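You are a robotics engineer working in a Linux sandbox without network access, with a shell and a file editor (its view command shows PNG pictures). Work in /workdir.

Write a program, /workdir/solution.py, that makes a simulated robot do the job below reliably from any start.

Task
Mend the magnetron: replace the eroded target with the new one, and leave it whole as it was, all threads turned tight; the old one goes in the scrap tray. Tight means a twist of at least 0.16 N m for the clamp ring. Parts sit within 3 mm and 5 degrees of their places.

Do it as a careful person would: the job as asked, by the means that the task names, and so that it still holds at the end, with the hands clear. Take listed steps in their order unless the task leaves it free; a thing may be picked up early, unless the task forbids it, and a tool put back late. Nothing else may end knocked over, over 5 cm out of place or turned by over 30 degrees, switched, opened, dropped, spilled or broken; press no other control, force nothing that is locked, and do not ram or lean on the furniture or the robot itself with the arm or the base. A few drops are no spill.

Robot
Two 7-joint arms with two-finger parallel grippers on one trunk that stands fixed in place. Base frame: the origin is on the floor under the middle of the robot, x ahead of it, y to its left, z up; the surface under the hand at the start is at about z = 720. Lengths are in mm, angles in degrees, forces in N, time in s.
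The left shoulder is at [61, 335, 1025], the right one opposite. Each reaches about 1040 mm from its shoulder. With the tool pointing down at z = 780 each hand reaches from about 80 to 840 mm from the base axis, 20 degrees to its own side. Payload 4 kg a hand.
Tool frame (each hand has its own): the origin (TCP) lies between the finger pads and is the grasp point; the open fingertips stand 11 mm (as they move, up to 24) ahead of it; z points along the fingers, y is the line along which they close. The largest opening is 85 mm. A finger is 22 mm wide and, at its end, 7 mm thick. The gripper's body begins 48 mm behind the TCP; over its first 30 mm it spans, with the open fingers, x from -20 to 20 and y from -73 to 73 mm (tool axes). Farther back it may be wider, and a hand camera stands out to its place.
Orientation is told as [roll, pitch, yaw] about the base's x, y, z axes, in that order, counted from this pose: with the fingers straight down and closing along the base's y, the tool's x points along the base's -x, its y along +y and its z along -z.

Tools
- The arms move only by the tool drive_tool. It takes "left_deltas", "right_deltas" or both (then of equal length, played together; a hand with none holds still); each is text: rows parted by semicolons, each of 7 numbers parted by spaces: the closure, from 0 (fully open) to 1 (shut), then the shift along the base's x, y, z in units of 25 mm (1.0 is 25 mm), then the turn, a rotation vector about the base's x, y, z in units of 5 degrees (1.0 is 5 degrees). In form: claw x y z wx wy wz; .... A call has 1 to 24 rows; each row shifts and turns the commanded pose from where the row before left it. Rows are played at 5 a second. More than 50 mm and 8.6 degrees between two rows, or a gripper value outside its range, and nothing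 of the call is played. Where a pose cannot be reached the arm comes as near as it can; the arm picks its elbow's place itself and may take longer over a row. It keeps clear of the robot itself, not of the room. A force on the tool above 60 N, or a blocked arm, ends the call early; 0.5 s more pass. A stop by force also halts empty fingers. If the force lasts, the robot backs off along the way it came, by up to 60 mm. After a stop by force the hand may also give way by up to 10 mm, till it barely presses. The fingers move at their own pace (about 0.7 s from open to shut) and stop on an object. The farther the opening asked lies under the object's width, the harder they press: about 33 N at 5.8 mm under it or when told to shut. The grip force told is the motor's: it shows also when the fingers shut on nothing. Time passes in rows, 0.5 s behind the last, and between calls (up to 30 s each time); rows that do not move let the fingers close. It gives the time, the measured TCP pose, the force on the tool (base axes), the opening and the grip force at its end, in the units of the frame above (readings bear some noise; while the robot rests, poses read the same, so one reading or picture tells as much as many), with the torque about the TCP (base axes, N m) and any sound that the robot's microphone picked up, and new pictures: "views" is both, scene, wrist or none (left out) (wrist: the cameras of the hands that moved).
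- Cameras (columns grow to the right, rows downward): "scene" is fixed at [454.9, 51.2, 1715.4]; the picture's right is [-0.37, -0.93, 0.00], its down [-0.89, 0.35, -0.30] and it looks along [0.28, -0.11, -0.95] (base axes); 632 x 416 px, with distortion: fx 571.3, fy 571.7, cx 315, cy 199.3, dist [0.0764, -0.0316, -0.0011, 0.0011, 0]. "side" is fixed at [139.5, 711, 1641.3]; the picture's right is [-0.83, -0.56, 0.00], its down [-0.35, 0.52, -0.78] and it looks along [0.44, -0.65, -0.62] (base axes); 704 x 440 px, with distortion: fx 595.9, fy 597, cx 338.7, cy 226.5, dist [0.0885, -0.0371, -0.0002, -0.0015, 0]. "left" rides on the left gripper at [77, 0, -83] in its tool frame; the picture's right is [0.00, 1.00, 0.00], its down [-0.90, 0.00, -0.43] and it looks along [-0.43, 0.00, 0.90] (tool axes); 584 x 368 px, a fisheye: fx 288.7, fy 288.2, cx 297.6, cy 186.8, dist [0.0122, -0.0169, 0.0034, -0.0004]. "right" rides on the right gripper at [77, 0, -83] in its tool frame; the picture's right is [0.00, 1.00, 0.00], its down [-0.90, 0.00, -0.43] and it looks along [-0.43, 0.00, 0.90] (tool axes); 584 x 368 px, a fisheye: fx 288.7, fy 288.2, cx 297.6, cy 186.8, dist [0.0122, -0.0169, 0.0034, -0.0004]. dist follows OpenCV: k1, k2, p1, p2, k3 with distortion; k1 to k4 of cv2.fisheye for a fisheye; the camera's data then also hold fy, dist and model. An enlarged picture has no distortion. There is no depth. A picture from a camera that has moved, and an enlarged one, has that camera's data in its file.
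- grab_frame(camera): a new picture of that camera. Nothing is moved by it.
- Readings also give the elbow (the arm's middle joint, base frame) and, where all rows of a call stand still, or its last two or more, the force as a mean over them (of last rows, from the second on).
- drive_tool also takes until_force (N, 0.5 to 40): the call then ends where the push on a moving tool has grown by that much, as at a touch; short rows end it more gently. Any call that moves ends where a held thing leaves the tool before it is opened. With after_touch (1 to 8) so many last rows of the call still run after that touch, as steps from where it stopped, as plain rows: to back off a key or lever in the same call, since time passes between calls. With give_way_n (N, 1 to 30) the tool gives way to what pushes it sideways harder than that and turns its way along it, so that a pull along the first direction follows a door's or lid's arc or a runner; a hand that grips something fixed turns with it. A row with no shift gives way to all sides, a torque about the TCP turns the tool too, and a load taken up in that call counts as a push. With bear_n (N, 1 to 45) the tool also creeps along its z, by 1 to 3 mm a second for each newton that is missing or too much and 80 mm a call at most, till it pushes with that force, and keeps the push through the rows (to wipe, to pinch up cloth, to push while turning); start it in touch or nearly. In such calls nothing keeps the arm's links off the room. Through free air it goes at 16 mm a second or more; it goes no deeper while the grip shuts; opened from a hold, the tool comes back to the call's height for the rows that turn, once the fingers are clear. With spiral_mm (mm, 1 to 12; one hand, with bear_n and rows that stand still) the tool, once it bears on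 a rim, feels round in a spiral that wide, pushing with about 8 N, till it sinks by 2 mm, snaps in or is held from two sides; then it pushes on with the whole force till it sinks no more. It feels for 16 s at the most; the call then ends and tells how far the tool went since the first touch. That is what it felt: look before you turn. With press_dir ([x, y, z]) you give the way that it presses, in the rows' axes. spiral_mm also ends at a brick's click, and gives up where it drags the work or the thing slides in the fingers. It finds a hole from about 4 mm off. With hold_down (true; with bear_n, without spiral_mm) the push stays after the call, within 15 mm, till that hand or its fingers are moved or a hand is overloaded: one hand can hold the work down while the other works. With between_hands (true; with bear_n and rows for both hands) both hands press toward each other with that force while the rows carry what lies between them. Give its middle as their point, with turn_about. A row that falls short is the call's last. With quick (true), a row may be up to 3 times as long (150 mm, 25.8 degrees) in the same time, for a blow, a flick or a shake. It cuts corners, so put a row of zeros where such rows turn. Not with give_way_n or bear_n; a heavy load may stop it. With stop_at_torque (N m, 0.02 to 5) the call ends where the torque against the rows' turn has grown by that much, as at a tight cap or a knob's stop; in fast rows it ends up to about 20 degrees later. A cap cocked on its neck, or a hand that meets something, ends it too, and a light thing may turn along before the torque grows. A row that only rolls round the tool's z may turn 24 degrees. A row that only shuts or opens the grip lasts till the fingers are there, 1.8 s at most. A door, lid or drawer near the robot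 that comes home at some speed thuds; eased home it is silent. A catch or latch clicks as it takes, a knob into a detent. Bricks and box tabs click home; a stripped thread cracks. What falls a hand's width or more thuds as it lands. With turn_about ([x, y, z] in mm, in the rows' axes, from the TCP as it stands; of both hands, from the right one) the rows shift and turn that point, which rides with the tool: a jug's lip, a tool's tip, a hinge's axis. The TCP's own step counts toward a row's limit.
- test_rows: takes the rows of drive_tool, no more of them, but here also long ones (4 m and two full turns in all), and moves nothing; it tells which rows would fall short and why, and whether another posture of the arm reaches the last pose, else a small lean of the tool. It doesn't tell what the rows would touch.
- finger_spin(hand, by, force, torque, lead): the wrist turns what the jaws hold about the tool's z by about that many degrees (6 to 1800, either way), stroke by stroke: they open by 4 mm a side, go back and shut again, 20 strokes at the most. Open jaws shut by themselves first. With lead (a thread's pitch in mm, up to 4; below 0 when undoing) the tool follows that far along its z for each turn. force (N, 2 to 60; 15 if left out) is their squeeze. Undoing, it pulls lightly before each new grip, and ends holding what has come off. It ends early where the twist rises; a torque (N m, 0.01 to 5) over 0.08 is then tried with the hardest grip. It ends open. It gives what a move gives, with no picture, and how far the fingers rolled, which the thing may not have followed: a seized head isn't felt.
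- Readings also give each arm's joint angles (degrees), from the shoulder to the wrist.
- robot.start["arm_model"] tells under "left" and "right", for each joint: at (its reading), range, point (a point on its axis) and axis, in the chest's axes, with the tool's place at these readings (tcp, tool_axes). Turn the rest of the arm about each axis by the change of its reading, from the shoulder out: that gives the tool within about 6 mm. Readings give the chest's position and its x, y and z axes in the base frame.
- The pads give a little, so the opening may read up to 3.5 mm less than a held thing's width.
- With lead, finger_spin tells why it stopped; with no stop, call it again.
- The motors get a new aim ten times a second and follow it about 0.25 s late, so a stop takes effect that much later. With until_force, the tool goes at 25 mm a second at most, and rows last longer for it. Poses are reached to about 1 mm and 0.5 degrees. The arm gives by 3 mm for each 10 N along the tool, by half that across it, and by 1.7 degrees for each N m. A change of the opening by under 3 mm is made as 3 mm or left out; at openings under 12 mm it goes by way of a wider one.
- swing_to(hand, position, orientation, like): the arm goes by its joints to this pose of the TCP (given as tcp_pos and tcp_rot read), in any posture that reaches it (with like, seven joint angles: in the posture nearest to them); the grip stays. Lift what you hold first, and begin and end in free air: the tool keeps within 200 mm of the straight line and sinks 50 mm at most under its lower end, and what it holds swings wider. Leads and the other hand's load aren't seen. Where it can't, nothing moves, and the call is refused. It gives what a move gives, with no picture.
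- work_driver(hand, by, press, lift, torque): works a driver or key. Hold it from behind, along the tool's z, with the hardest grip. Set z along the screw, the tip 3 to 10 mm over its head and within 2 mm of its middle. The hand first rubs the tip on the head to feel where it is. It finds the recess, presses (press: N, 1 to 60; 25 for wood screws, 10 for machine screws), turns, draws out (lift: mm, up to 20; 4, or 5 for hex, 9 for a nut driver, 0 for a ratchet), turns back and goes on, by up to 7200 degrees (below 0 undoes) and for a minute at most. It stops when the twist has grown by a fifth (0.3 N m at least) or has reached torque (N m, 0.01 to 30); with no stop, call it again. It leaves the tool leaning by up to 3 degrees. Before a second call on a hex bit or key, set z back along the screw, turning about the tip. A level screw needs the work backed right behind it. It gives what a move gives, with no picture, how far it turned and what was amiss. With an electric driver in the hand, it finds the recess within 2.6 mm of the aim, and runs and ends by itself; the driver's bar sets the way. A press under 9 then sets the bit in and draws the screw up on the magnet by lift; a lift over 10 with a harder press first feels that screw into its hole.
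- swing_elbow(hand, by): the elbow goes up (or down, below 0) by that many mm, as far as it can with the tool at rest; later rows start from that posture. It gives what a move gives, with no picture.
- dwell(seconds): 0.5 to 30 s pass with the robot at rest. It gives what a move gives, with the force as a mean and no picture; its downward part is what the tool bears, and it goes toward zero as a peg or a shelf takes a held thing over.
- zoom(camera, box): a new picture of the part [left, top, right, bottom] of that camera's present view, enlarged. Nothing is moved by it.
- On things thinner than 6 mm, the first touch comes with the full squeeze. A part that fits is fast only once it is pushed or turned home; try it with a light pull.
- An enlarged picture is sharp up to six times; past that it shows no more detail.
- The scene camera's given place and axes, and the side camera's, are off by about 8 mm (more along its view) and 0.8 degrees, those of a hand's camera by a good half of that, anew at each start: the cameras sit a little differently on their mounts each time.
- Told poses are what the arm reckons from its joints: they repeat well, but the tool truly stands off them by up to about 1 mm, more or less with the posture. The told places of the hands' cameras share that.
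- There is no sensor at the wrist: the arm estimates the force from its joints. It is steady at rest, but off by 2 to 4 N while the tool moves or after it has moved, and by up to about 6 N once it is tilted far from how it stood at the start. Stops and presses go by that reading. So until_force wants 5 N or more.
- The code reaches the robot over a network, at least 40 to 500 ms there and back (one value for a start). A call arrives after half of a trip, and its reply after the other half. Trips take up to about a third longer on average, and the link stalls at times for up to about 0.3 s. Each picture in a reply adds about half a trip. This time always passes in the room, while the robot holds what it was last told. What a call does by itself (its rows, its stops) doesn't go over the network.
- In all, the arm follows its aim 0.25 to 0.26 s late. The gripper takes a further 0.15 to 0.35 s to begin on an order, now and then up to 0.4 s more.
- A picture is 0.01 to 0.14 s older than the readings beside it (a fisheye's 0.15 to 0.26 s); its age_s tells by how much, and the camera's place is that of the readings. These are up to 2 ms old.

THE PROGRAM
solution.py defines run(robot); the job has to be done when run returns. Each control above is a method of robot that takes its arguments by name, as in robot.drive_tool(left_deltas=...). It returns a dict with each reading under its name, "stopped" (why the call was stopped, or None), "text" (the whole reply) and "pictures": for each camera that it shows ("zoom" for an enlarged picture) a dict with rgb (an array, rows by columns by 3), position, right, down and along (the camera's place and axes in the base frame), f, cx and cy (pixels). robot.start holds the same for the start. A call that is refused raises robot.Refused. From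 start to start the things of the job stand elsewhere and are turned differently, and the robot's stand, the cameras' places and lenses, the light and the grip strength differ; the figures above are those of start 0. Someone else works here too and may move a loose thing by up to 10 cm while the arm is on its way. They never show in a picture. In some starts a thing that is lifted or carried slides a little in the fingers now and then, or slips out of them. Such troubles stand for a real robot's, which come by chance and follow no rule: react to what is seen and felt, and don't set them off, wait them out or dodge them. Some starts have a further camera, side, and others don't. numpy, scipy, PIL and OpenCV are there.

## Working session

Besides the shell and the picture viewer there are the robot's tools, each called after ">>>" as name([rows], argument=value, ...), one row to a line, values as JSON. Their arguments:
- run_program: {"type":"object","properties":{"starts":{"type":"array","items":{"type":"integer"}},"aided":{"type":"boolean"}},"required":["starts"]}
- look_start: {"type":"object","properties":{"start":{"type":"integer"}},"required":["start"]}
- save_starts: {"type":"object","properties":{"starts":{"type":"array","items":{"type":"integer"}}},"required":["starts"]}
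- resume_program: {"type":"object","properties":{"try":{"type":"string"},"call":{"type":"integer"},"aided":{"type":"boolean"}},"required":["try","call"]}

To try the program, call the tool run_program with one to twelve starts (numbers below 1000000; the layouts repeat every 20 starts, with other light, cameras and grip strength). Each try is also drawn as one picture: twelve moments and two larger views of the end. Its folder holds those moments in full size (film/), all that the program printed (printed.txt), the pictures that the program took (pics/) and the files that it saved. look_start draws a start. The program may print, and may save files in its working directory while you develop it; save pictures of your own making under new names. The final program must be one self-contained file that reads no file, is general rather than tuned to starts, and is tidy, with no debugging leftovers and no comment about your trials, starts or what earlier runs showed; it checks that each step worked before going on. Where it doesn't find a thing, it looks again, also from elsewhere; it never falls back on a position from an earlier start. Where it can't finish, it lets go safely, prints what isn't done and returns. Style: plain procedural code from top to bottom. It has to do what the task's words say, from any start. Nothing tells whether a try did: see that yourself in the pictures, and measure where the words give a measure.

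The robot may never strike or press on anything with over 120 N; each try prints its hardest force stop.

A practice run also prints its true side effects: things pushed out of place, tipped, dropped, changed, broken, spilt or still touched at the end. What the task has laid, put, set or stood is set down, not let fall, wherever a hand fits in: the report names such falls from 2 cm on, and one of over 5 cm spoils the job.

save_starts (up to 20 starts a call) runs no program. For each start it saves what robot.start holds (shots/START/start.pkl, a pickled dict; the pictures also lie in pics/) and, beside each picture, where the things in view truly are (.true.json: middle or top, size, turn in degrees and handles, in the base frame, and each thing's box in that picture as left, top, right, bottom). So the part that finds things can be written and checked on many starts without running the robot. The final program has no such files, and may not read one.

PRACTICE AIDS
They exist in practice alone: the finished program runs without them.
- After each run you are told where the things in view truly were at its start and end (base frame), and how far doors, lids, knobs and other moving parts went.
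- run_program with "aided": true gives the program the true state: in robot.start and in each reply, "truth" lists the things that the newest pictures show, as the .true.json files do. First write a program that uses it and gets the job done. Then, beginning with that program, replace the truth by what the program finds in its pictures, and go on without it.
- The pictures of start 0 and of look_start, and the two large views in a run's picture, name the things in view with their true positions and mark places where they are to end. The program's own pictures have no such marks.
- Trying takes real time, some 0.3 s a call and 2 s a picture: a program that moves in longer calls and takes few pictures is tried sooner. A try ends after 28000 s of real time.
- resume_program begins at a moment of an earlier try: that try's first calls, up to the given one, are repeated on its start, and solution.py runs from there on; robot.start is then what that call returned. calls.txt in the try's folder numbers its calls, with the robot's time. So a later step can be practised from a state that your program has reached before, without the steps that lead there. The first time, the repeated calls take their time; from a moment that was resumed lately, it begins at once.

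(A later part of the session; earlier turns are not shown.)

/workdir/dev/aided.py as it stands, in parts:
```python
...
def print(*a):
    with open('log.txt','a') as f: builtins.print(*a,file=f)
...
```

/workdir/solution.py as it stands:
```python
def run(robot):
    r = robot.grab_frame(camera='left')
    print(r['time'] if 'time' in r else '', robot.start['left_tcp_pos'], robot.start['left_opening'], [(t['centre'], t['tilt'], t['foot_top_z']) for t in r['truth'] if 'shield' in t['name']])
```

```bash
cd /workdir && sed -n 760,1100p dev/main.py; cat dev/build.sh; cat dev/hooks.py; cat dev/ed.py
```

```text
def let_go(robot, hand, name):
    set_fingers(robot, hand, 2 * RADIUS[name] + 12)
    go(robot, hand, aim[hand][:3] + 45 * direction(*aim[hand][3:5]), step=15)


def grasp(robot, hand, name, yaw, lean):
    """Takes a part from above it; returns whether it is in the fingers."""
    point = grip_point(name, yaw, lean)
    claw[hand] = 1 - (2 * RADIUS[name] + 14) / 85
    go(robot, hand, yaw=yaw)
    above = point + 45 * direction(yaw, lean)
    go(robot, hand, above, yaw, lean, step=25)
    error = lag(robot, hand)
    if not is_at(hand, above, yaw, lean):
        stow(robot, hand)
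        return False
    if not go(robot, hand, point + error, step=4, until_force=10):
        set_fingers(robot, hand, 0)
        if is_held(hand, name):
            return True
    let_go(robot, hand, name)
    return False


def hold_of(hand, name):
    """The part's middle and axis in tool axes; the pads centre it between them."""
    position, axes = tool(hand)
    return (middle_of(name) - position) @ axes * [1, 0, 1], unit(where[name][1] @ axes * [1, 0, 1])


def follow(hand, name, hold):
    """Notes where a held part is now."""
    position, axes = tool(hand)
    where[name] = position + axes @ (hold[0] - hold[1] * HEIGHT[name] / 2), axes @ hold[1]


def point_for(name, hold, place, yaw, lean):
    """The grasp point at which a held part just rests on a place."""
    axes = attitude(yaw, lean).as_matrix() @ TOOL_DOWN
    return resting_foot(name, axes @ hold[1], place) - axes @ (hold[0] - hold[1] * HEIGHT[name] / 2)


def carry(robot, hand, name, hold, place, yaw, lean, height):
    """Lifts a held part till its underside is at height and takes it over a place; returns whether it got there."""
    lifted = point_for(name, hold, at_height(place, height), *aim[hand][3:5])
    stopped = go(robot, hand, at_height(aim[hand], max(lifted[2], aim[hand][2])), step=5, until_force=25)
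    stopped = stopped or go(robot, hand, point_for(name, hold, at_height(place, height), yaw, lean), yaw, lean, step=15)
    follow(hand, name, hold)
    return not stopped and is_held(hand, name)


def lower(robot, hand, name, hold, place):
    """Lowers a held part till it touches; returns how far above the place that was."""
    point = point_for(name, hold, place, *aim[hand][3:5])
    below = point + lag(robot, hand) * [1, 1, 0]
    if not go(robot, hand, at_height(below, min(aim[hand][2], point[2] + 10)), step=4, until_force=8):
        go(robot, hand, below - 8 * UP, step=2, until_force=6)
    follow(hand, name, hold)
    return tool(hand)[0][2] - point[2]


def look_at_hold(robot, hand, name, hold):
    """Looks how a part sits in the fingers, where it may have slid down; returns the hold that it has now."""
    (foot, axis), slide = where[name], 2 if name in DISCS else 12
    pic = close_up(robot, hand, middle_of(name) - slide * UP, RADIUS[name] + 22 + slide)
    score, foot, axis = match_near([pic], shape_of(name), foot - slide * UP, axis, 9, slide + 4)
    if score > PERHAPS:
        position, axes = tool(hand)
        axis = unit(axis @ axes * [1, 0, 1])
        hold = (foot - position) @ axes + axis * HEIGHT[name] / 2, axis
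    follow(hand, name, hold)
    return hold


def seat(robot, hand, name, hold, place):
    """Sets a held part upright over the gun's axis and eases it home."""
    hold = look_at_hold(robot, hand, name, hold)
    yaw, askew = aim[hand][3], np.degrees(np.arctan2(hold[1][0], -hold[1][2]))
    lean = askew if abs(askew) > 1 else 0
    go(robot, hand, point_for(name, hold, at_height(place, top_of_gun(name) + 4), yaw, lean), yaw, lean, step=4)
    rim_height = 0.6 if name in DISCS else 2.5
    if is_held(hand, name) and lower(robot, hand, name, hold, place) > rim_height and is_held(hand, name):
        play(robot, hand, [aim[hand]] * 2, bear_n=10, spiral_mm=3, press_dir=[0, 0, -1])
        follow(hand, name, hold)
        go(robot, hand, aim[hand][:3] + 3 * UP)


def place_for(hand, name, goal):
    gun = gun_for.get(hand, where["cathode"][0])
    if goal == "gun":
        return gun + (SEAT[name] + (THREAD_LENGTH if name == "ring" else 0)) * UP
    if goal == "tray":
        middle = scene["tray"][0]
        return middle + np.clip(20 - spare_reach(hand, middle), 0, 12) * unit(at_height(shoulder(hand) - middle, 0))
    if goal == "turning place":
        return free_spot(name, middle_of(name), 165, 190,
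                         lambda spot: reach_margin(hand, spot) > 50 and spot[1] * SIDE[hand] > -80)
    return free_spot(name, gun - [15, 0, 0], 75, 0, lambda spot: all(reach_margin(one, spot) > 20 for one in SIDE))


def deliver(robot, hand, name, goal, yaw, lean=0):
    """Takes a held part to goal, or to a free place if that is taken, and lets go; returns whether it was set down."""
    hold = hold_of(hand, name)
    for _ in range(3):
        place = place_for(hand, name, goal)
        stays = level_distance(place, middle_of(name)) < 25 and goal == "turning place"
        height = TABLE + 25 if stays else max(TABLE + 70, top_of_gun(name) + 9)
        if not carry(robot, hand, name, hold, place, within_wrist(hand, place, yaw), lean, height):
            break
        if goal == "gun":
            seat(robot, hand, name, hold, place)
            break
        if goal == "tray" and tray_has_moved(robot, hand):
            continue
        if abs(lower(robot, hand, name, hold, place)) < 8 or not is_held(hand, name):
            break
        hold = look_at_hold(robot, hand, name, hold)
        if bottom_of(name) < place[2] + 6:
            break
        scene["blocked"].append((*place[:2], 30, TABLE + 60))
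    is_set_down = is_held(hand, name)
    if is_set_down:
        if bottom_of(name) > place[2] + 8 and not now["stopped"]:
            go(robot, hand, at_height(aim[hand], TABLE + 15), step=3, until_force=8)
            follow(hand, name, hold)
    else:
        now.update(robot.dwell(seconds=2))
        where[name] = at_height(middle_of(name), TABLE + 20), direction(0, 90)
    let_go(robot, hand, name)
    return is_set_down


def has_arrived(robot, hand, name, goal):
    foot, axis = where[name]
    if goal == "table":
        return tilt_of(axis) < 3 and abs(foot[2] - TABLE) < 2.5 and not is_in_tray(foot)
    if goal == "tray":
        if is_in_tray(middle_of(name)):
            tray_has_moved(robot, hand)
        return is_in_tray(middle_of(name)) and middle_of(name)[2] < TABLE + TRAY_RIM
    error = foot - place_for(hand, name, goal)
    return tilt_of(axis) < 2.2 and abs(error[2]) < 1.6 and np.hypot(*error[:2]) < (1.3 if name in DISCS else 2.5)


def put(robot, name, goal, anew=False):
    """Brings a part upright to the "gun", the "tray" or the "table"; returns the hand that is then over it.

    With anew, or after a fall, the part is lifted and set down even if it seems to be there already.
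    """
    failed_yaws = []
    for _ in range(14):
        end = place_for(scene["hand"], name, goal)
        hand = locate(robot, name, end)
        if not anew and has_arrived(robot, hand, name, goal):
            return hand
        axis, middle = where[name][1], middle_of(name)
        yaw, lean = choose_grip(hand, name, failed_yaws)
        if tilt_of(axis) < 45:
            step = (goal if spare_reach(hand, end) > 0 or hand == hand_for(end) else "table", yaw)
        else:
            across = turning_yaw(hand, place_for(hand, name, "turning place"))
            is_lying, ahead = tilt_of(axis) < 135, direction(across, 90)
            is_aligned = axis @ ahead > 0.95 if is_lying else axis[2] < -0.99
            if is_aligned and level_distance(middle, place_for(hand, name, "turning place")) < 20:
                yaw = across + is_lying * np.degrees(np.arcsin(np.cross(ahead, unit(at_height(axis, 0)))[2]))
                lean = TURNING_LEANS[0] + is_lying * (tilt_of(axis) - 90)
                step = ("turning place", yaw, TURNING_LEANS[1])
            else:
                is_reversed = is_lying and axis @ direction(yaw, 90) < 0
                step = ("turning place", across + 180 * SIDE[hand] * is_reversed)
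        if grasp(robot, hand, name, yaw, lean):
            anew = not deliver(robot, hand, name, *step)
        else:
            anew = False
            failed_yaws.append(yaw)
    raise RuntimeError("the %s could not be brought to the %s" % (name, goal))


# ---------------------------------------------------------------- the clamp ring

def take_ring(robot, hand, angle):
    """Brings the open fingers round the ring on its thread, at the yaw from which a stroke of angle begins."""
    where["ring"] = at_height(gun_for[hand], where["ring"][0][2]), UP
    if not grasp(robot, hand, "ring", stroke_start(hand, angle), 0):
        raise RuntimeError("the clamp ring cannot be gripped")


def stroke_start(hand, angle):
    return 135 * SIDE[hand] - angle / 2


def stroke(robot, hand, angle, **options):
    """Turns the ring by angle about the upright, following its thread; the hand first swings back if need be."""
    start = stroke_start(hand, angle)
    if abs(aim[hand][3] - start) > 1:
        set_fingers(robot, hand, 62)
        go(robot, hand, yaw=start, lean=0)
        set_fingers(robot, hand, 0)
    if not is_held(hand, "ring"):
        raise RuntimeError("the clamp ring is not in the fingers")
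    return go(robot, hand, aim[hand][:3] + PITCH * angle / 360 * UP, start + angle, **options)


def remove_ring(robot):
    """Unscrews the ring till a light pull lifts it, and sets it on the table."""
    hand = locate(robot, "ring", where["cathode"][0])
    take_ring(robot, hand, STROKE)
    hold = hold_of(hand, "ring")
    for count in range(1, 11):
        stroke(robot, hand, STROKE)
        if count * STROKE > 360 * (THREAD_LENGTH / PITCH + 0.5):
            before = aim[hand][:3]
            if not go(robot, hand, before + 6 * UP, step=1, until_force=8) or not is_held(hand, "ring"):
                follow(hand, "ring", hold)
                deliver(robot, hand, "ring", "table", aim[hand][3])
                put(robot, "ring", "table")
                return
            go(robot, hand, before, lean=0)
    raise RuntimeError("the clamp ring does not come off")


def tighten_ring(robot, hand, slack):
    """Screws the ring down till it turns no farther at TIGHT_TORQUE; returns whether it is then at its height."""
    take_ring(robot, hand, -STROKE)
    for _ in range(int(360 * THREAD_LENGTH / PITCH / STROKE)):
        if stroke(robot, hand, -STROKE, stop_at_torque=0.5):
            break
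    is_tight = False
    for _ in range(5):
        yaw, wrist = aim[hand][3], now[hand + "_joint angles"][6]
        now.update(robot.finger_spin(hand=hand, by=400, force=30, lead=PITCH, torque=TIGHT_TORQUE))
        take_up_aim(hand, yaw - SIDE[hand] * (now[hand + "_joint angles"][6] - wrist))
        is_tight = "torque" in (now["stopped"] or "") and abs(now["fingers rolled"]) < 30
        if is_tight:
            break
    let_go(robot, hand, "ring")
    where["ring"] = gun_for[hand] + SEAT["ring"] * UP, UP
    locate(robot, "ring", where["cathode"][0])
    foot, axis = where["ring"]
    return is_tight and is_on_gun("ring") and abs(foot[2] - TABLE - SEAT["ring"]) < slack and tilt_of(axis) < 2.2


def clamp_new_target(robot):
    """A ring that stays high is cocked or has the target askew under it, so both are then fitted anew."""
    for attempt, slack in enumerate((1.3, 1.3, 2.5)):
        put(robot, "new target", "gun", anew=attempt > 0)
        hand = put(robot, "ring", "gun")
        if tighten_ring(robot, hand, slack):
            return
        remove_ring(robot)
    raise RuntimeError("the clamp ring does not tighten in its place")


# ---------------------------------------------------------------- the job

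def look_round(robot):
    """Finds the gun, the scrap tray and the new target."""
    for hand in SIDE:
        stow(robot, hand)
    find_gun(robot)
    gun = where["cathode"][0]
    ready_hand(robot, gun)
    find_tray(robot, gun)
    locate(robot, "new target", gun)
    foot = where["new target"][0]
    scene["stand"] = [(*foot[:2], 26, TABLE + 4), (*foot[:2], 13, foot[2])]


def stand_back(robot):
    """Sets down whatever is still in the fingers and takes the hand away."""
    hand = scene["hand"]
    if hand:
        if claw[hand] == 1 and now[hand + "_opening"] > 10:
            go(robot, hand, at_height(aim[hand], TABLE + 15), step=2, until_force=6)
            set_fingers(robot, hand, min(85, now[hand + "_opening"] + 14))
        stow(robot, hand)


def run(robot):
    for state in (mount_fix, gun_for, where):
        state.clear()
    now.update(robot.start)
    scene.update(hand=None, stand=[], blocked=[])
    for hand in SIDE:
        take_up_aim(hand, 0)
        claw[hand] = 0
        mount[hand] = robot.start["pictures"][hand], *tool(hand)
    to_do = ["open the gun", "put the eroded target in the scrap tray", "fit the new target and tighten the clamp ring",
             "put back the ground shield", "put back the chimney"]
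    try:
        look_round(robot)
        put(robot, "chimney", "table")
        put(robot, "shield", "table")
        remove_ring(robot)
        to_do.pop(0)
        put(robot, "old target", "tray")
        to_do.pop(0)
        clamp_new_target(robot)
        to_do.pop(0)
        put(robot, "shield", "gun")
        to_do.pop(0)
        put(robot, "chimney", "gun")
        print("The magnetron has its new target and is whole again; the eroded one is in the scrap tray.")
    except (RuntimeError, robot.Refused) as trouble:
        print("Stopped: %s. Not done: %s." % (trouble, "; ".join(to_do)))
    stand_back(robot)
#!/bin/sh
cd /workdir; cat dev/main.py dev/hooks.py "$@" > solution.py; python3 -c "import ast;ast.parse(open('solution.py').read())"


# ======== development hooks
import pickle, builtins, time, functools
np.set_printoptions(suppress=True, linewidth=200, precision=1, floatmode='fixed')
TRUE = {}; COUNT = [0]; DEPTH = [0]; SAVE = True
TNAME = {'chimney':'gun chimney','shield':'ground shield','ring':'clamp ring','old target':'eroded target','new target':'target'}
def log(*a):
    with open('log.txt', 'a') as f: builtins.print('%6.1f' % now.get('time', 0), '  ' * DEPTH[0] + ' '.join(str(x) for x in a), file=f)
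def show(v):
    if isinstance(v, dict): return '{}'
    if isinstance(v, (float, np.floating)): return '%.2f' % v
    if isinstance(v, np.ndarray): return str(v) if v.ndim == 1 and abs(np.linalg.norm(v) - 1) > 1e-6 else 'T%.1f@%d' % (tilt_of(v), np.degrees(np.arctan2(v[1], v[0]))) if v.ndim == 1 else 'M'
    if isinstance(v, (tuple, list)): return '(' + ','.join(show(x) for x in v) + ')'
    return str(v) if isinstance(v, (str, int, bool, np.bool_, type(None))) else ''
def traced(name, enter=False, extra=None):
    f = globals()[name]
    @functools.wraps(f)
    def g(*a, **k):
        if enter: log('>', name, *[show(x) for x in a])
        DEPTH[0] += enter; t0 = time.time()
        try: r = f(*a, **k)
        finally: DEPTH[0] -= enter
        if not enter or r is not None or extra: log(name, *([] if enter else [show(x) for x in a]), '->', show(r), extra(*a) if extra else '', '(%.0fs)' % (time.time() - t0) if time.time() - t0 > 3 and name in ('identify', 'likely_places') else '')
        return r
    globals()[name] = g
def vs(robot, hand, name, *a):
    t = TRUE.get(TNAME[name])
    return name in where and 'mid %s %s' % (middle_of(name), show(where[name][1])) + (' TRUE %s tilt %s' % (t['centre'], t['tilt']) if t else '')
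def state(robot, hand, *a):
    return 'op %s F %s p %s r %s j7 %s' % (now[hand + '_opening'], now[hand + '_force'], now[hand + '_tcp_pos'], now[hand + '_tcp_rot'], now[hand + '_joint angles'][6])
_corrected = corrected
def corrected(hand, pic):
    p = _corrected(hand, pic); COUNT[0] += 1
    if SAVE:
        d = {k: v for k, v in p.items() if k != 'rgb'}; d['png'] = cv2.imencode('.jpg', p['rgb'][:, :, ::-1], [1, 97])[1]
        pickle.dump(dict(tag='t%d' % now['time'], hand=hand, pic=d, where=dict(where), scene=dict(scene), truth=list(TRUE.values()), now={k: v for k, v in now.items() if k.startswith(('left', 'right', 'time'))}), open('ds_%03d.pkl' % COUNT[0], 'wb'))
    log('pic', COUNT[0]); return p
_play = play
def play(robot, hand, poses, **o):
    r = _play(robot, hand, poses, **o); e = np.linalg.norm(aim[hand][:3] - tool(hand)[0]); j = now[hand + '_joint angles']
    if r and 'as much as was asked' not in r or 'out of reach' in now['text'] or e > 5 or abs(j[6]) > 172 or 'spiral_mm' in o: log('!! play', hand, o, r, 'SHORT' * ('out of reach' in now['text']), 'err %.1f' % e, 'aim', aim[hand], j)
    return r
class Spy:
    def __init__(s, r): s.r = r
    def __getattr__(s, n):
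        f = getattr(s.r, n)
        if n in ('start', 'Refused'): return f
        def g(**k):
            r = f(**k)
            if n in ('zoom', 'grab_frame'): TRUE.clear(); TRUE.update({t['name']: t for t in r.get('truth') or []})
            if n == 'finger_spin': log('spin', r.get('fingers rolled'), r['stopped'])
            if 'sound' in r['text'] or 'heard' in r['text']: log('SOUND', [l for l in r['text'].split('\n') if 'sound' in l or 'heard' in l])
            return r
        return g
for n in ('put', 'remove_ring', 'tighten_ring', 'find_gun', 'find_tray'): traced(n, True)
traced('calibrate', True, lambda r, h: 'shift %s rot %s gun %s' % (mount_fix[h][1], np.round(Rot.from_matrix(mount_fix[h][0]).as_rotvec(degrees=True) * 10), gun_for[h]))
traced('deliver', True, state)
for n in ('match_near', 'identify', 'likely_places', 'match_tray'): traced(n)
traced('stow', False, lambda r, h: now[h + '_joint angles'])
for n in ('glance', 'examine'): traced(n, False, vs)
for n in ('grasp', 'carry', 'lower'): traced(n, False, state)
_run = run
def run(robot):
    _run(Spy(robot)); log('END')
class Ed:
    def __enter__(s): s.p='/workdir/dev/main.py'; s.s=open(s.p).read(); return s.rep
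    def rep(s,a,b):
        assert s.s.count(a)==1,(a,s.s.count(a)); s.s=s.s.replace(a,b)
    def __exit__(s,t,*a):
        if t is None: open(s.p,'w').write(s.s)
```

```bash
cd /workdir && cp dev/main.py dev/main_v3.py && cp dev/main.py solution.py && cat dev/slides.py && cat dev/L.sh dev/sum.py && ls runs | tail -20 && grep -n "put\|deliver\|!!\|SLIDE\|slide" runs/025_start80/log.txt | cut -c1-220 | head -90
```

```text
# ======== development: believe that a part sits higher in the fingers than it does
DONE = set(); GOAL = [None]
_deliver = deliver
def deliver(robot, hand, name, goal, *a):
    GOAL[0] = goal; return _deliver(robot, hand, name, goal, *a)
_carry = carry
def carry(robot, hand, name, hold, place, yaw, lean, height):
    if name not in DISCS and (name, GOAL[0]) not in DONE and GOAL[0] in ('gun', 'table'):
        DONE.add((name, GOAL[0])); s = 14 if name == 'ring' else 22; log('SLIDE', name, GOAL[0], s)
        hold[0][2] -= s
    return _carry(robot, hand, name, hold, place, yaw, lean, height)
_run2 = run
def run(robot):
    DONE.clear(); _run2(robot)
#!/bin/sh
# L.sh RUN t0 t1 [width]
awk -v a=$2 -v b=$3 '$1+0>=a && $1+0<=b' /workdir/runs/$1/log.txt | grep -v "match_near" | sed 's/  */ /g; s/((\[0.0 0.0.*) [0-9] ->/.. ->/; s/\.0 / /g; s/\.0\]/]/g; s/\.0,/,/g; s/(\[[^]]*\],T[^)]*) \[/[/' | cut -c1-${4:-210}
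import sys,glob,re,os
for d in sorted(glob.glob('/workdir/runs/%s*'%sys.argv[1])):
    if not os.path.exists(d+'/log.txt'): continue
    L=open(d+'/log.txt').read().split('\n')
    print('==',os.path.basename(d),L[-2][:12],open(d+'/printed.txt').read()[:150].replace('\n','|') if os.path.exists(d+'/printed.txt') else '')
    for l in L:
        if ('!! play' in l and 'aim [ 380.0' not in l) or '-> False' in l or 'spin' in l or 'SOUND' in l and len(sys.argv)>2: print('   ',re.sub(' +',' ',l)[:230])
022_start53
022_start54
022_start55
022_start56
022_start57
022_start58
022_start59
023_start74
023_start76
023_start79
024_start73
024_start74
024_start75
024_start77
024_start78
025_start80
025_start81
025_start82
026_start78
027_start78
27:  63.1   !! play left {} None  err 3.1 aim [ 420.0  430.0 1050.0   30.0    0.0    0.0] [21.6, 10.9, 45.0, 96.6, -8.2, 75.5, 175.1]
43: 105.0 > put  chimney table
48: 120.8   > deliver  right chimney table 0.00
49: 120.8     SLIDE chimney table 22
58: 150.5   deliver -> True op 68.7 F [-0.7, -1.3, -1.6] p [519.3, 61.3, 798.3] r [0.0, 0.0, 0.2] j7 118.7 
62: 153.0 put -> right  
63: 153.0 > put  shield table
68: 169.1   > deliver  right shield table 0.00
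69: 169.1     SLIDE shield table 22
82: 213.6   deliver -> True op 71.3 F [-0.6, 0.2, -2.0] p [399.4, -119.8, 809.1] r [0.0, -0.2, -0.3] j7 113.2 
86: 216.1 put -> right  
92: 304.8   > deliver  right ring table -15.00
93: 304.8     SLIDE ring table 14
106: 354.3   deliver -> True op 62.0 F [-1.0, -0.9, -1.5] p [348.7, -29.4, 797.1] r [-0.3, -0.3, -15.1] j7 76.6 
107: 354.3   > put  ring table
117: 378.7     > deliver  right ring turning place -282.13
120: 402.8     deliver -> True op 62.0 F [-0.9, -1.7, -1.2] p [359.8, -399.0, 799.4] r [0.1, -0.1, 77.8] j7 -68.5 
129: 431.5     > deliver  right ring turning place -102.29 -40
132: 445.6     deliver -> True op 62.4 F [-1.4, -0.1, -2.2] p [367.8, -366.5, 778.3] r [-0.2, -39.7, -102.0] j7 29.3 
136: 454.0   put -> right  
137: 454.0 > put  old target tray
```

```bash
cd /workdir && sh dev/L.sh 025_start80 300 470 230; ls runs/025_start80 runs/025_start80/film
```

```text
 304.8 > deliver right ring table -15.00
 304.8 SLIDE ring table 14
 309.8 carry right ring [529.8 170.8 720] -15.00 0 799.30 -> True op 49.6 F [-2.1, -1.7, -1.7] p [529.2, 170.5, 810.9] r [0, -0.1, -15] j7 103.1 
 315.4 lower right ring [529.8 170.8 720] -> 26.60 op 49.6 F [-1.6, -1.6, 0.5] p [529, 170.6, 757.2] r [0.1, -0.1, -15] j7 101.6 
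 316.8 pic 26
 327.8 carry right ring [ 439.8 -219.2 720] -15.00 0 799.30 -> True op 49.6 F [-1.4, 0, -0.3] p [440.2, -217.8, 810.5] r [0.2, -0.2, -15] j7 103.9 
 333.1 lower right ring [ 439.8 -219.2 720] -> 26.70 op 49.6 F [-1.7, -0.8, 1.4] p [440.2, -218.4, 757.3] r [0.1, -0.1, -15] j7 98.1 
 334.5 pic 27
 342 carry right ring [349.8 -29.2 720] -15.00 0 799.30 -> True op 49.1 F [-0.1, -1.7, -2] p [349.1, -29.5, 810.3] r [0.1, -0.2, -15] j7 77.8 
 347.6 lower right ring [349.8 -29.2 720] -> 21.40 op 49.1 F [-1.5, -0.3, -0.1] p [348.9, -29.1, 752] r [0.1, -0.1, -15] j7 72.2 
 349 pic 28
 354.3 deliver -> True op 62 F [-1, -0.9, -1.5] p [348.7, -29.4, 797.1] r [-0.3, -0.3, -15.1] j7 76.6 
 354.3 > put ring table
 356.8 pic 29
 356.8 glance right ring -> False mid [349.4 -29.2 751] T0.2@-41 TRUE [354, -22, 745] tilt 90 
 361.8 pic 30
 366.2 pic 31
 366.2 identify ({},{}) ring [349.4 -29.2 751] -> (0.64,[363.4 -23.1 745.3],T90.1@164) 
 366.2 examine right ring [349.4 -29.2 751] -> True mid [354 -20.6 745.2] T90.1@164 TRUE [354, -22, 745] tilt 90 
 378.7 grasp right ring -15.01 -0.13 -> True op 49.6 F [-0.8, 0, 0.6] p [353.7, -20.7, 752.7] r [-0.3, -0.1, -15] j7 72.1 
 378.7 > deliver right ring turning place -282.13
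 391.8 carry right ring [ 359.8 -399.2 720] -282.13 0 799.30 -> True op 49.1 F [-1.5, -0.1, -1.3] p [361.3, -399.2, 832.5] r [-0.5, -0.2, 77.6] j7 -71.6 
 399.9 lower right ring [ 359.8 -399.2 720] -> 2.04 op 49.1 F [-1.2, -0.6, 1.1] p [359.3, -398.8, 754.5] r [-0.5, -0.2, 77.8] j7 -64.6 
 402.8 deliver -> True op 62 F [-0.9, -1.7, -1.2] p [359.8, -399, 799.4] r [0.1, -0.1, 77.8] j7 -68.5 
 402.8 glance right ring -> False mid [ 359.4 -398.6 747] T90.2@-102 TRUE [354, -22, 745] tilt 90 
 411.1 pic 32
 414.9 pic 33
 414.9 identify ({},{}) ring [ 359.4 -398.6 747] -> (0.58,[ 366.3 -390.9 745.4],T89.9@-102) (5s)
 414.9 examine right ring [ 359.4 -398.6 747] -> True mid [ 364.2 -400.4 745.5] T89.9@-102 TRUE [364, -401, 745] tilt 90 
 431.5 grasp right ring -102.29 49.90 -> True op 49.6 F [0.3, -3, -0.1] p [360.5, -414.8, 749.8] r [0.5, 50.1, -102.1] j7 123.5 
 431.5 > deliver right ring turning place -102.29 -40
 437 carry right ring [ 359.8 -399.2 720] -102.29 -40 745.00 -> True op 49.6 F [-0.5, 0.5, -1.6] p [359.5, -395, 770.1] r [0.4, -39.6, -102.5] j7 28.6 
 442.6 lower right ring [ 359.8 -399.2 720] -> -1.30 op 49.6 F [-1.5, 1.8, 0.8] p [361.5, -395.2, 743.4] r [0.4, -39.7, -102.5] j7 26.6 
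 445.6 deliver -> True op 62.4 F [-1.4, -0.1, -2.2] p [367.8, -366.5, 778.3] r [-0.2, -39.7, -102] j7 29.3 
 454 pic 34
 454 glance right ring -> True mid [ 361 -399.7 730.1] T0.1@-42 TRUE [361, -400, 730] tilt 0 
 454 put -> right 
 454 > put old target tray
 462.1 pic 35
 462.1 glance right old target -> False mid [599.8 -39.2 786.3] T0.0@0 TRUE [848, 107, 739] tilt 90 
 467.4 pic 36
runs/025_start80:
calls.txt
ds_001.pkl
ds_002.pkl
ds_003.pkl
ds_004.pkl
ds_005.pkl
ds_006.pkl
ds_007.pkl
ds_008.pkl
ds_009.pkl
ds_010.pkl
ds_011.pkl
ds_012.pkl
ds_013.pkl
ds_014.pkl
ds_015.pkl
ds_016.pkl
ds_017.pkl
ds_018.pkl
ds_019.pkl
ds_020.pkl
ds_021.pkl
ds_022.pkl
ds_023.pkl
ds_024.pkl
ds_025.pkl
ds_026.pkl
ds_027.pkl
ds_028.pkl
ds_029.pkl
ds_030.pkl
ds_031.pkl
ds_032.pkl
ds_033.pkl
ds_034.pkl
ds_035.pkl
ds_036.pkl
ds_037.pkl
ds_038.pkl
ds_039.pkl
ds_040.pkl
ds_041.pkl
ds_042.pkl
ds_043.pkl
ds_044.pkl
ds_045.pkl
ds_046.pkl
ds_047.pkl
ds_048.pkl
ds_049.pkl
ds_050.pkl
ds_051.pkl
ds_052.pkl
ds_053.pkl
ds_054.pkl
ds_055.pkl
ds_056.pkl
ds_057.pkl
ds_058.pkl
ds_059.pkl
ds_060.pkl
ds_061.pkl
ds_062.pkl
ds_063.pkl
ds_064.pkl
ds_065.pkl
ds_066.pkl
ds_067.pkl
ds_068.pkl
ds_069.pkl
ds_070.pkl
ds_071.pkl
ds_072.pkl
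ds_073.pkl
ds_074.pkl
ds_075.pkl
ds_076.pkl
ds_077.pkl
ds_078.pkl
ds_079.pkl
ds_080.pkl
ds_081.pkl
ds_082.pkl
ds_083.pkl
ds_084.pkl
ds_085.pkl
ds_086.pkl
ds_087.pkl
ds_088.pkl
ds_089.pkl
ds_090.pkl
ds_091.pkl
ds_092.pkl
ds_093.pkl
ds_094.pkl
ds_095.pkl
ds_096.pkl
ds_097.pkl
ds_098.pkl
ds_099.pkl
ds_100.pkl
ds_101.pkl
ds_102.pkl
ds_103.pkl
ds_104.pkl
ds_105.pkl
ds_106.pkl
ds_107.pkl
ds_108.pkl
ds_109.pkl
ds_110.pkl
ds_111.pkl
ds_112.pkl
ds_113.pkl
ds_114.pkl
ds_115.pkl
ds_116.pkl
ds_117.pkl
ds_118.pkl
ds_119.pkl
ds_120.pkl
ds_121.pkl
ds_122.pkl
ds_123.pkl
ds_124.pkl
ds_125.pkl
film
film.png
log.txt
pics
printed.txt
solution.py

runs/025_start80/film:
00_0s.png
01_40s.png
02_76s.png
03_105s.png
04_153s.png
05_220s.png
06_315s.png
07_437s.png
08_603s.png
09_713s.png
10_845s.png
11_959s.png
```

```bash
cd /workdir && cat > dev/st1.py <<'E'
import glob,re,collections
S=collections.defaultdict(list)
for f in sorted(glob.glob('runs/0[12]*/log.txt')):
    if '025_' in f: continue
    L=open(f).read().split('\n'); cur=None
    for l in L:
        m=re.search(r'> deliver +\w+ (.*) gun',l)
        if m: cur=m.group(1)
        elif 'deliver ->' in l: cur=None
        elif cur and 'match_near' in l:
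            s=re.search(r'-> \(([\d.]+),.*T([\d.]+)',l); S[cur].append((float(s.group(1)),float(s.group(2)),f[5:-8],l[:7]))
for k,v in S.items():
    v.sort(); print(k,len(v),v[:7],'median',v[len(v)//2][0]); print('   tilt',sorted([x[1] for x in v])[-8:])
E
python3 dev/st1.py
```

```text
new target 32 [(0.53, 3.1, '017_start22', ' 271.6 '), (0.62, 0.8, '017_start25', ' 267.6 '), (0.66, 1.3, '016_start20', ' 275.2 '), (0.68, 1.4, '017_start27', ' 368.6 '), (0.68, 1.5, '017_start24', ' 293.8 '), (0.7, 0.1, '018_start32', ' 312.6 '), (0.71, 0.1, '024_start75', ' 267.8 ')] median 0.72
   tilt [0.8, 1.0, 1.2, 1.3, 1.4, 1.5, 3.1, 3.7]
ring 32 [(0.62, 0.2, '018_start32', ' 345.0 '), (0.63, 0.4, '023_start74', ' 560.5 '), (0.63, 0.5, '023_start74', ' 766.1 '), (0.65, 0.2, '016_start20', ' 306.9 '), (0.66, 0.1, '017_start25', ' 303.8 '), (0.66, 0.1, '024_start74', ' 452.8 '), (0.67, 0.3, '017_start27', ' 439.8 ')] median 0.7
   tilt [0.4, 0.5, 0.5, 0.6, 0.6, 0.6, 0.7, 0.9]
shield 27 [(0.55, 0.2, '016_start20', ' 436.7 '), (0.56, 0.2, '018_start32', ' 528.3 '), (0.58, 0.3, '022_start55', '1130.3 '), (0.59, 0.2, '017_start25', ' 436.5 '), (0.6, 0.3, '017_start27', ' 573.0 '), (0.61, 0.1, '017_start26', ' 500.5 '), (0.61, 0.1, '023_start76', ' 459.4 ')] median 0.62
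   tilt [0.3, 0.3, 0.3, 0.3, 0.4, 0.4, 0.4, 0.5]
chimney 26 [(0.61, 0.2, '017_start27', ' 616.3 '), (0.61, 0.3, '018_start32', ' 560.9 '), (0.63, 0.1, '022_start55', '1276.0 '), (0.63, 0.2, '016_start20', ' 471.2 '), (0.64, 0.1, '017_start25', ' 470.7 '), (0.64, 0.4, '024_start78', ' 563.9 '), (0.65, 0.0, '024_start74', ' 613.4 ')] median 0.68
   tilt [0.3, 0.4, 0.4, 0.4, 0.4, 0.5, 2.7, 3.0]
```

```bash
cd /workdir && grep -h "lower " runs/01[6-9]*/log.txt runs/02[0-4]*/log.txt | sed 's/  */ /g' | awk '{for(i=1;i<=NF;i++) if($i=="->"){v=$(i+1)}; if(v>3||v<-3) print}' | cut -c1-110 | head -60; grep -h "lower " runs/01[6-9]*/log.txt runs/02[0-4]*/log.txt | wc -l; cat runs/027_start78/solution.py | head -30; cat runs/027_start78/printed.txt | head
```

```text
 211.6 lower right ring ([-0.3 0.0 14.4],T179.9@-180) [ 490.1 -189.3 720.0] -> 3.02 op 49.7 F [-2.7, 0.3, 0.3]
 284.9 lower right old target ([ 0.2 -0.0 20.7],T180.0@0) [533.2 147.2 724.0] -> 69.43 op 0.0 F [0.8, -1.0, 1.
 264.1 lower left old target ([-1.2 0.0 21.6],T179.9@0) [703.2 108.1 724.0] -> 5.79 op 37.4 F [0.3, -2.5, 0.6]
 580.4 lower right shield ([ 0.3 -0.1 13.8],T179.6@180) [649.7 60.2 746.0] -> 3.44 op 58.8 F [-1.2, -0.6, -1.7
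 211.6 lower right ring ([-0.5 -0.0 14.4],T179.9@180) [ 499.5 -199.6 720.0] -> 9.38 op 49.6 F [0.1, 1.4, 1.2] 
 224.6 lower right ring ([-0.5 -0.0 14.4],T179.9@180) [439.5 -19.6 720.0] -> 9.08 op 49.6 F [1.2, 0.1, 0.5] p 
 236.9 lower right ring ([-0.5 -0.0 14.4],T179.9@180) [ 419.5 -129.6 720.0] -> 8.98 op 49.6 F [0.0, 0.1, -0.5]
 352.1 lower left chimney ([-7.6 -0.0 12.2],T50.2@180) [279.8 -0.1 720.0] -> 6.29 op 53.1 F [2.0, 1.2, -2.0] p
 387.6 lower left chimney ([ 5.7 0.0 13.2],T140.0@-180) [279.8 -10.1 720.0] -> 10.57 op 54.8 F [0.2, 0.8, -0.3
 401.6 lower left chimney ([ 5.7 0.0 13.2],T140.0@-180) [ 329.8 -200.1 720.0] -> 93.57 op 54.8 F [2.0, 1.4, -1
 522.6 lower left shield ([-0.3 -0.0 6.7],T89.8@180) [ 279.8 -320.1 720.0] -> 3.17 op 58.3 F [1.4, 1.0, -1.5] 
 230.6 lower right chimney ([-7.2 0.0 13.6],T49.9@-180) [380.2 70.2 720.0] -> -3.39 op 52.8 F [0.0, 0.9, -0.7]
 215.9 lower left chimney ([0.6 0.0 7.2],T89.8@180) [330.0 60.1 720.0] -> 24.35 op 54.0 F [2.0, 0.4, 0.5] p [3
 231.9 lower left chimney ([0.6 0.0 7.2],T89.8@180) [340.0 460.1 720.0] -> 24.55 op 54.0 F [2.0, 2.1, 2.3] p [
 250.0 lower left chimney ([0.6 0.0 7.2],T89.8@180) [280.0 -79.9 720.0] -> 23.95 op 54.0 F [1.3, 0.6, 1.9] p [
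 198.6 lower left chimney ([ 0.4 -0.0 6.8],T90.1@180) [330.2 19.8 720.0] -> 8.96 op 1.8 F [-1.5, 0.2, 0.6] p [
 354.3 lower left chimney ([-7.1 0.0 13.4],T50.4@-180) [330.2 119.8 720.0] -> -5.38 op 52.1 F [-1.3, -0.2, 3.0
 516.2 lower right ring ([ 0.3 0.0 13.9],T180.0@-180) [490.2 109.9 720.0] -> 3.42 op 49.5 F [-0.6, 0.3, 2.1] p
 727.4 lower left ring ([ 0.2 -0.0 14.7],T179.8@-180) [490.2 109.9 720.0] -> 4.54 op 49.5 F [-1.8, -0.4, -2.3]
 945.9 lower left ring ([-0.2 0.0 14.8],T179.8@180) [490.2 109.9 720.0] -> 4.73 op 49.5 F [-0.5, -0.2, -1.1] p
 326.1 lower left ring ([-0.8 0.2 20.3],T179.1@0) [551.3 111.8 780.0] -> 3.35 op 49.2 F [1.3, -1.3, 0.5] p [55
 495.8 lower left chimney ([ 0.3 0.1 12.6],T179.7@0) [551.4 107.0 798.0] -> 7.02 op 55.2 F [0.4, -0.6, 0.6] p 
 201.4 lower left ring ([ 0.1 0.0 14.4],T179.9@0) [459.9 -89.8 720.0] -> 3.20 op 49.5 F [-0.2, 0.1, 1.7] p [46
 439.4 lower left shield ([ 0.2 -0.2 12.9],T179.8@180) [551.3 13.3 746.0] -> 47.96 op 58.7 F [1.3, 0.2, -3.4] 
 476.5 lower left chimney ([ 0.1 0.3 13.2],T179.8@-180) [552.8 8.3 798.0] -> 6.78 op 55.1 F [-1.0, 0.8, -0.4] 
 210.8 lower left ring ([-0.5 0.0 15.2],T179.8@-180) [511.5 160.5 720.0] -> 10.53 op 49.1 F [-1.0, -0.5, 1.3] 
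 224.5 lower left ring ([-0.5 0.0 15.2],T179.8@-180) [401.5 -19.5 720.0] -> 10.23 op 49.1 F [-0.1, -0.8, 1.4] 
 237.4 lower left ring ([-0.5 0.0 15.2],T179.8@-180) [401.5 140.5 720.0] -> 10.03 op 49.1 F [0.5, 1.0, 1.5] p 
 345.1 lower left ring ([-0.7 -0.1 13.8],T179.6@0) [602.1 59.4 780.0] -> 3.28 op 49.7 F [1.1, 0.5, 0.2] p [602
 480.2 lower left shield ([ 0.8 -0.0 13.2],T180.0@-180) [603.1 62.7 746.0] -> 46.01 op 58.9 F [0.8, 0.9, -0.9]
 518.5 lower left chimney ([ 0.2 0.2 13.6],T179.8@0) [599.1 58.5 798.0] -> 4.91 op 54.8 F [0.7, 0.3, 2.2] p [5
 109.9 lower right chimney ([ 0.1 0.0 13.1],T179.4@-180) [520.2 9.9 720.0] -> 64.42 op 28.0 F [-0.3, -0.1, 1.8
 618.1 lower right chimney ([-0.6 0.1 12.1],T179.7@0) [650.9 12.8 798.0] -> 7.25 op 54.8 F [-0.2, 0.4, 2.0] p 
 483.4 lower left chimney ([ 1.3 0.2 13.8],T179.9@0) [550.2 62.5 798.0] -> 6.76 op 55.1 F [-1.2, 0.2, 2.0] p [
 308.0 lower left ring ([ 0.3 -0.2 13.7],T179.7@0) [548.7 11.8 780.0] -> 3.70 op 49.7 F [1.3, 0.8, 1.3] p [549
 449.5 lower left shield ([ 0.0 0.4 16.7],T179.7@-180) [552.1 9.5 746.0] -> 46.79 op 58.3 F [1.6, 0.5, -1.7] p
 483.7 lower left chimney ([-0.0 0.1 12.7],T179.8@0) [546.6 9.7 798.0] -> 6.82 op 54.8 F [1.0, 2.1, 1.3] p [54
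 117.5 lower left shield ([-0.7 -0.0 13.8],T179.9@0) [430.9 -90.6 720.0] -> 22.65 op 60.8 F [0.6, -2.0, -1.9] 
 130.7 lower left shield ([-0.7 -0.0 13.8],T179.9@0) [370.9 179.4 720.0] -> 22.55 op 59.5 F [-0.3, -2.3, -4.1]
 143.7 lower left shield ([-0.7 -0.0 13.8],T179.9@0) [320.9 -80.6 720.0] -> 21.85 op 59.5 F [2.0, -3.1, -5.2] 
 526.7 lower right shield ([ 0.3 -0.2 13.0],T179.8@180) [552.5 62.0 746.0] -> 47.54 op 58.3 F [0.6, -1.1, -1.6
 569.3 lower right chimney ([ 0.6 0.1 14.8],T179.6@-180) [550.9 57.4 798.0] -> 6.45 op 55.2 F [1.4, -0.9, 0.6]
333
def run(robot):
    r = robot.grab_frame(camera='left')
    print(r['time'] if 'time' in r else '', robot.start['left_tcp_pos'], robot.start['left_opening'], [(t['centre'], t['tilt'], t['foot_top_z']) for t in r['truth'] if 'shield' in t['name']])
 [428.9, -90.7, 845.3] 60.0 [([432.0, -88.0, 813.0], 13, [775.0, 850.0])]
```

```bash
cd /workdir && sh dev/L.sh 024_start78 100 240 200
```

```text
 105.6 grasp left shield 0.00 0 -> True op 58.8 F [-1, -1.1, -0.7] p [549.8, 60, 789.3] r [0, -0.1, 0.1] j7 127.8 
 105.6 > deliver left shield table 0.00
 112 carry left shield [430.9 -90.6 720] 0.00 0 802.40 -> True op 60.8 F [0.7, -1.8, -3] p [429.1, -90.8, 844.9] r [0, -0.1, 0.1] j7 110.2 
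 117.5 lower left shield [430.9 -90.6 720] -> 22.65 op 60.8 F [0.6, -2, -1.9] p [432, -90.2, 785.8] r [-0.1, 0, 0] j7 108.6 
 125.2 carry left shield [370.9 179.4 720] 0.00 0 802.40 -> True op 59.5 F [0.2, -1.4, -2.7] p [367.9, 178.5, 846.1] r [-0.1, 0, 0.1] j7 123.7 
 130.7 lower left shield [370.9 179.4 720] -> 22.55 op 59.5 F [-0.3, -2.3, -4.1] p [370.4, 180.5, 785.7] r [-0.1, 0, 0] j7 115.8 
 138.1 carry left shield [320.9 -80.6 720] 0.00 0 802.40 -> True op 59.5 F [0.3, -2, -3] p [319.5, -80.1, 845.1] r [-0.1, 0, 0.1] j7 96.5 
 143.7 lower left shield [320.9 -80.6 720] -> 21.85 op 59.5 F [2, -3.1, -5.2] p [320.2, -79.9, 785] r [-0.1, 0, 0.1] j7 93.2 
 146.3 deliver -> True op 71.2 F [-0.7, -0.6, 0.8] p [318.9, -80.2, 830.6] r [0.2, -0.1, 0] j7 95.4 
 148.3 pic 16
 148.3 glance left shield -> False mid [320.9 -79.9 771.2] T0.2@145 TRUE [320, -78, 749] tilt 0 
 153.1 pic 17
 156.5 pic 18
 156.5 identify ({},{}) shield [320.9 -79.9 771.2] -> (0.61,[321 -78.4 718.8],T0.3@83) 
 156.5 examine left shield [320.9 -79.9 771.2] -> True mid [321 -78.3 748] T0.3@83 TRUE [320, -78, 749] tilt 0 
 156.5 put -> left 
 156.5 > remove_ring 
 164.7 pic 19
 164.7 glance left ring -> True mid [550.4 59.7 783.8] T0.1@-134 TRUE [550, 60, 784] tilt 0 
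 173.7 grasp left ring 15.00 0 -> True op 49.6 F [-0.8, 0.9, -1.2] p [551.7, 60, 798.6] r [0.3, -0.1, 14.9] j7 115.2 
 239 > deliver left ring table 255.00
```

```bash
cd /workdir && for f in runs/01[4-9]*/log.txt runs/02[0-5]*/log.txt; do echo -n "$(basename $(dirname $f)):$(grep -c '> calibrate' $f) "; done; echo; cat > dev/st2.py <<'E'
import glob,re,collections
R=[]
for f in sorted(glob.glob('runs/0[12]*/log.txt')):
    L=open(f).read().split('\n'); cur=None
    for l in L:
        m=re.search(r'> calibrate +(\w+)',l)
        if m: cur=[m.group(1),f[5:-8],l[:7],[]]
        elif 'calibrate ->' in l: cur.append(re.search(r'gun (.*)',l).group(1)); R.append(cur); cur=None
        elif cur and 'match_near' in l:
            s=re.search(r'-> \(([\d.]+),.*T([\d.]+)',l); cur[3].append(float(s.group(1)))
    if cur: R.append(cur+['FAIL'])
R.sort(key=lambda r:sorted(r[3])[1] if len(r[3])>1 else 0)
for r in R[:16]: print(r)
print(len(R))
E
python3 dev/st2.py
```

```text
014_start0:0 014_start6:0 015_start20:2 016_start20:2 016_start21:1 017_start22:2 017_start23:2 017_start24:2 017_start25:1 017_start26:1 017_start27:2 017_start28:2 017_start29:2 017_start30:2 018_start22:1 018_start23:2 018_start29:1 018_start30:2 018_start31:2 018_start32:2 019_start33:2 019_start34:2 019_start35:2 019_start36:2 019_start37:2 019_start38:2 022_start53:2 022_start54:2 022_start55:2 022_start56:2 022_start57:2 022_start58:1 022_start59:2 023_start74:2 023_start76:1 023_start79:1 024_start73:1 024_start74:2 024_start75:1 024_start77:1 024_start78:2 025_start80:2 025_start81:2 025_start82:2 
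['right', '025_start82', ' 205.8 ', [0.38, 0.28, 0.29, 0.34], 'FAIL']
['right', '022_start59', ' 128.8 ', [0.34, 0.39, 0.39, 0.38], '[550.7   9.9 720.0] ']
['right', '017_start22', ' 348.0 ', [0.48, 0.47, 0.46, 0.46], '[599.5 110.0 720.0] ']
['right', '022_start53', ' 111.6 ', [0.5, 0.56, 0.52, 0.57], '[600.2  60.2 720.0] ']
['right', '018_start32', '  45.1 ', [0.53, 0.55, 0.52, 0.55], '[549.7 -40.0 720.0] ']
['right', '019_start34', '  52.0 ', [0.56, 0.57, 0.54, 0.54], '[650.2   9.9 720.0] ']
['left', '022_start54', '  15.8 ', [0.54, 0.55, 0.54, 0.54], '[649.9   9.6 720.0] ']
['left', '023_start74', '  17.0 ', [0.55, 0.53, 0.54, 0.55], '[650.1  10.1 720.0] ']
['left', '024_start74', '  19.6 ', [0.55, 0.53, 0.54, 0.54], '[650.2  10.1 720.0] ']
['right', '016_start20', '  39.9 ', [0.56, 0.56, 0.55, 0.55], '[599.5 -40.0 720.0] ']
['right', '017_start27', '  43.3 ', [0.56, 0.56, 0.55, 0.54], '[649.7  60.2 720.0] ']
['left', '018_start32', '  14.0 ', [0.52, 0.55, 0.56, 0.55], '[550.1 -40.6 720.0] ']
['left', '022_start59', '  21.2 ', [0.55, 0.56, 0.55, 0.55], '[550.4  10.0 720.0] ']
['left', '025_start82', '  18.0 ', [0.56, 0.55, 0.54, 0.57], '[601.0 110.3 720.0] ']
['right', '015_start20', '  40.7 ', [0.57, 0.56, 0.56, 0.55], '[599.6 -40.1 720.0] ']
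['left', '017_start28', '  11.9 ', [0.56, 0.56, 0.55, 0.56], '[599.1 -41.0 720.0] ']
73
```

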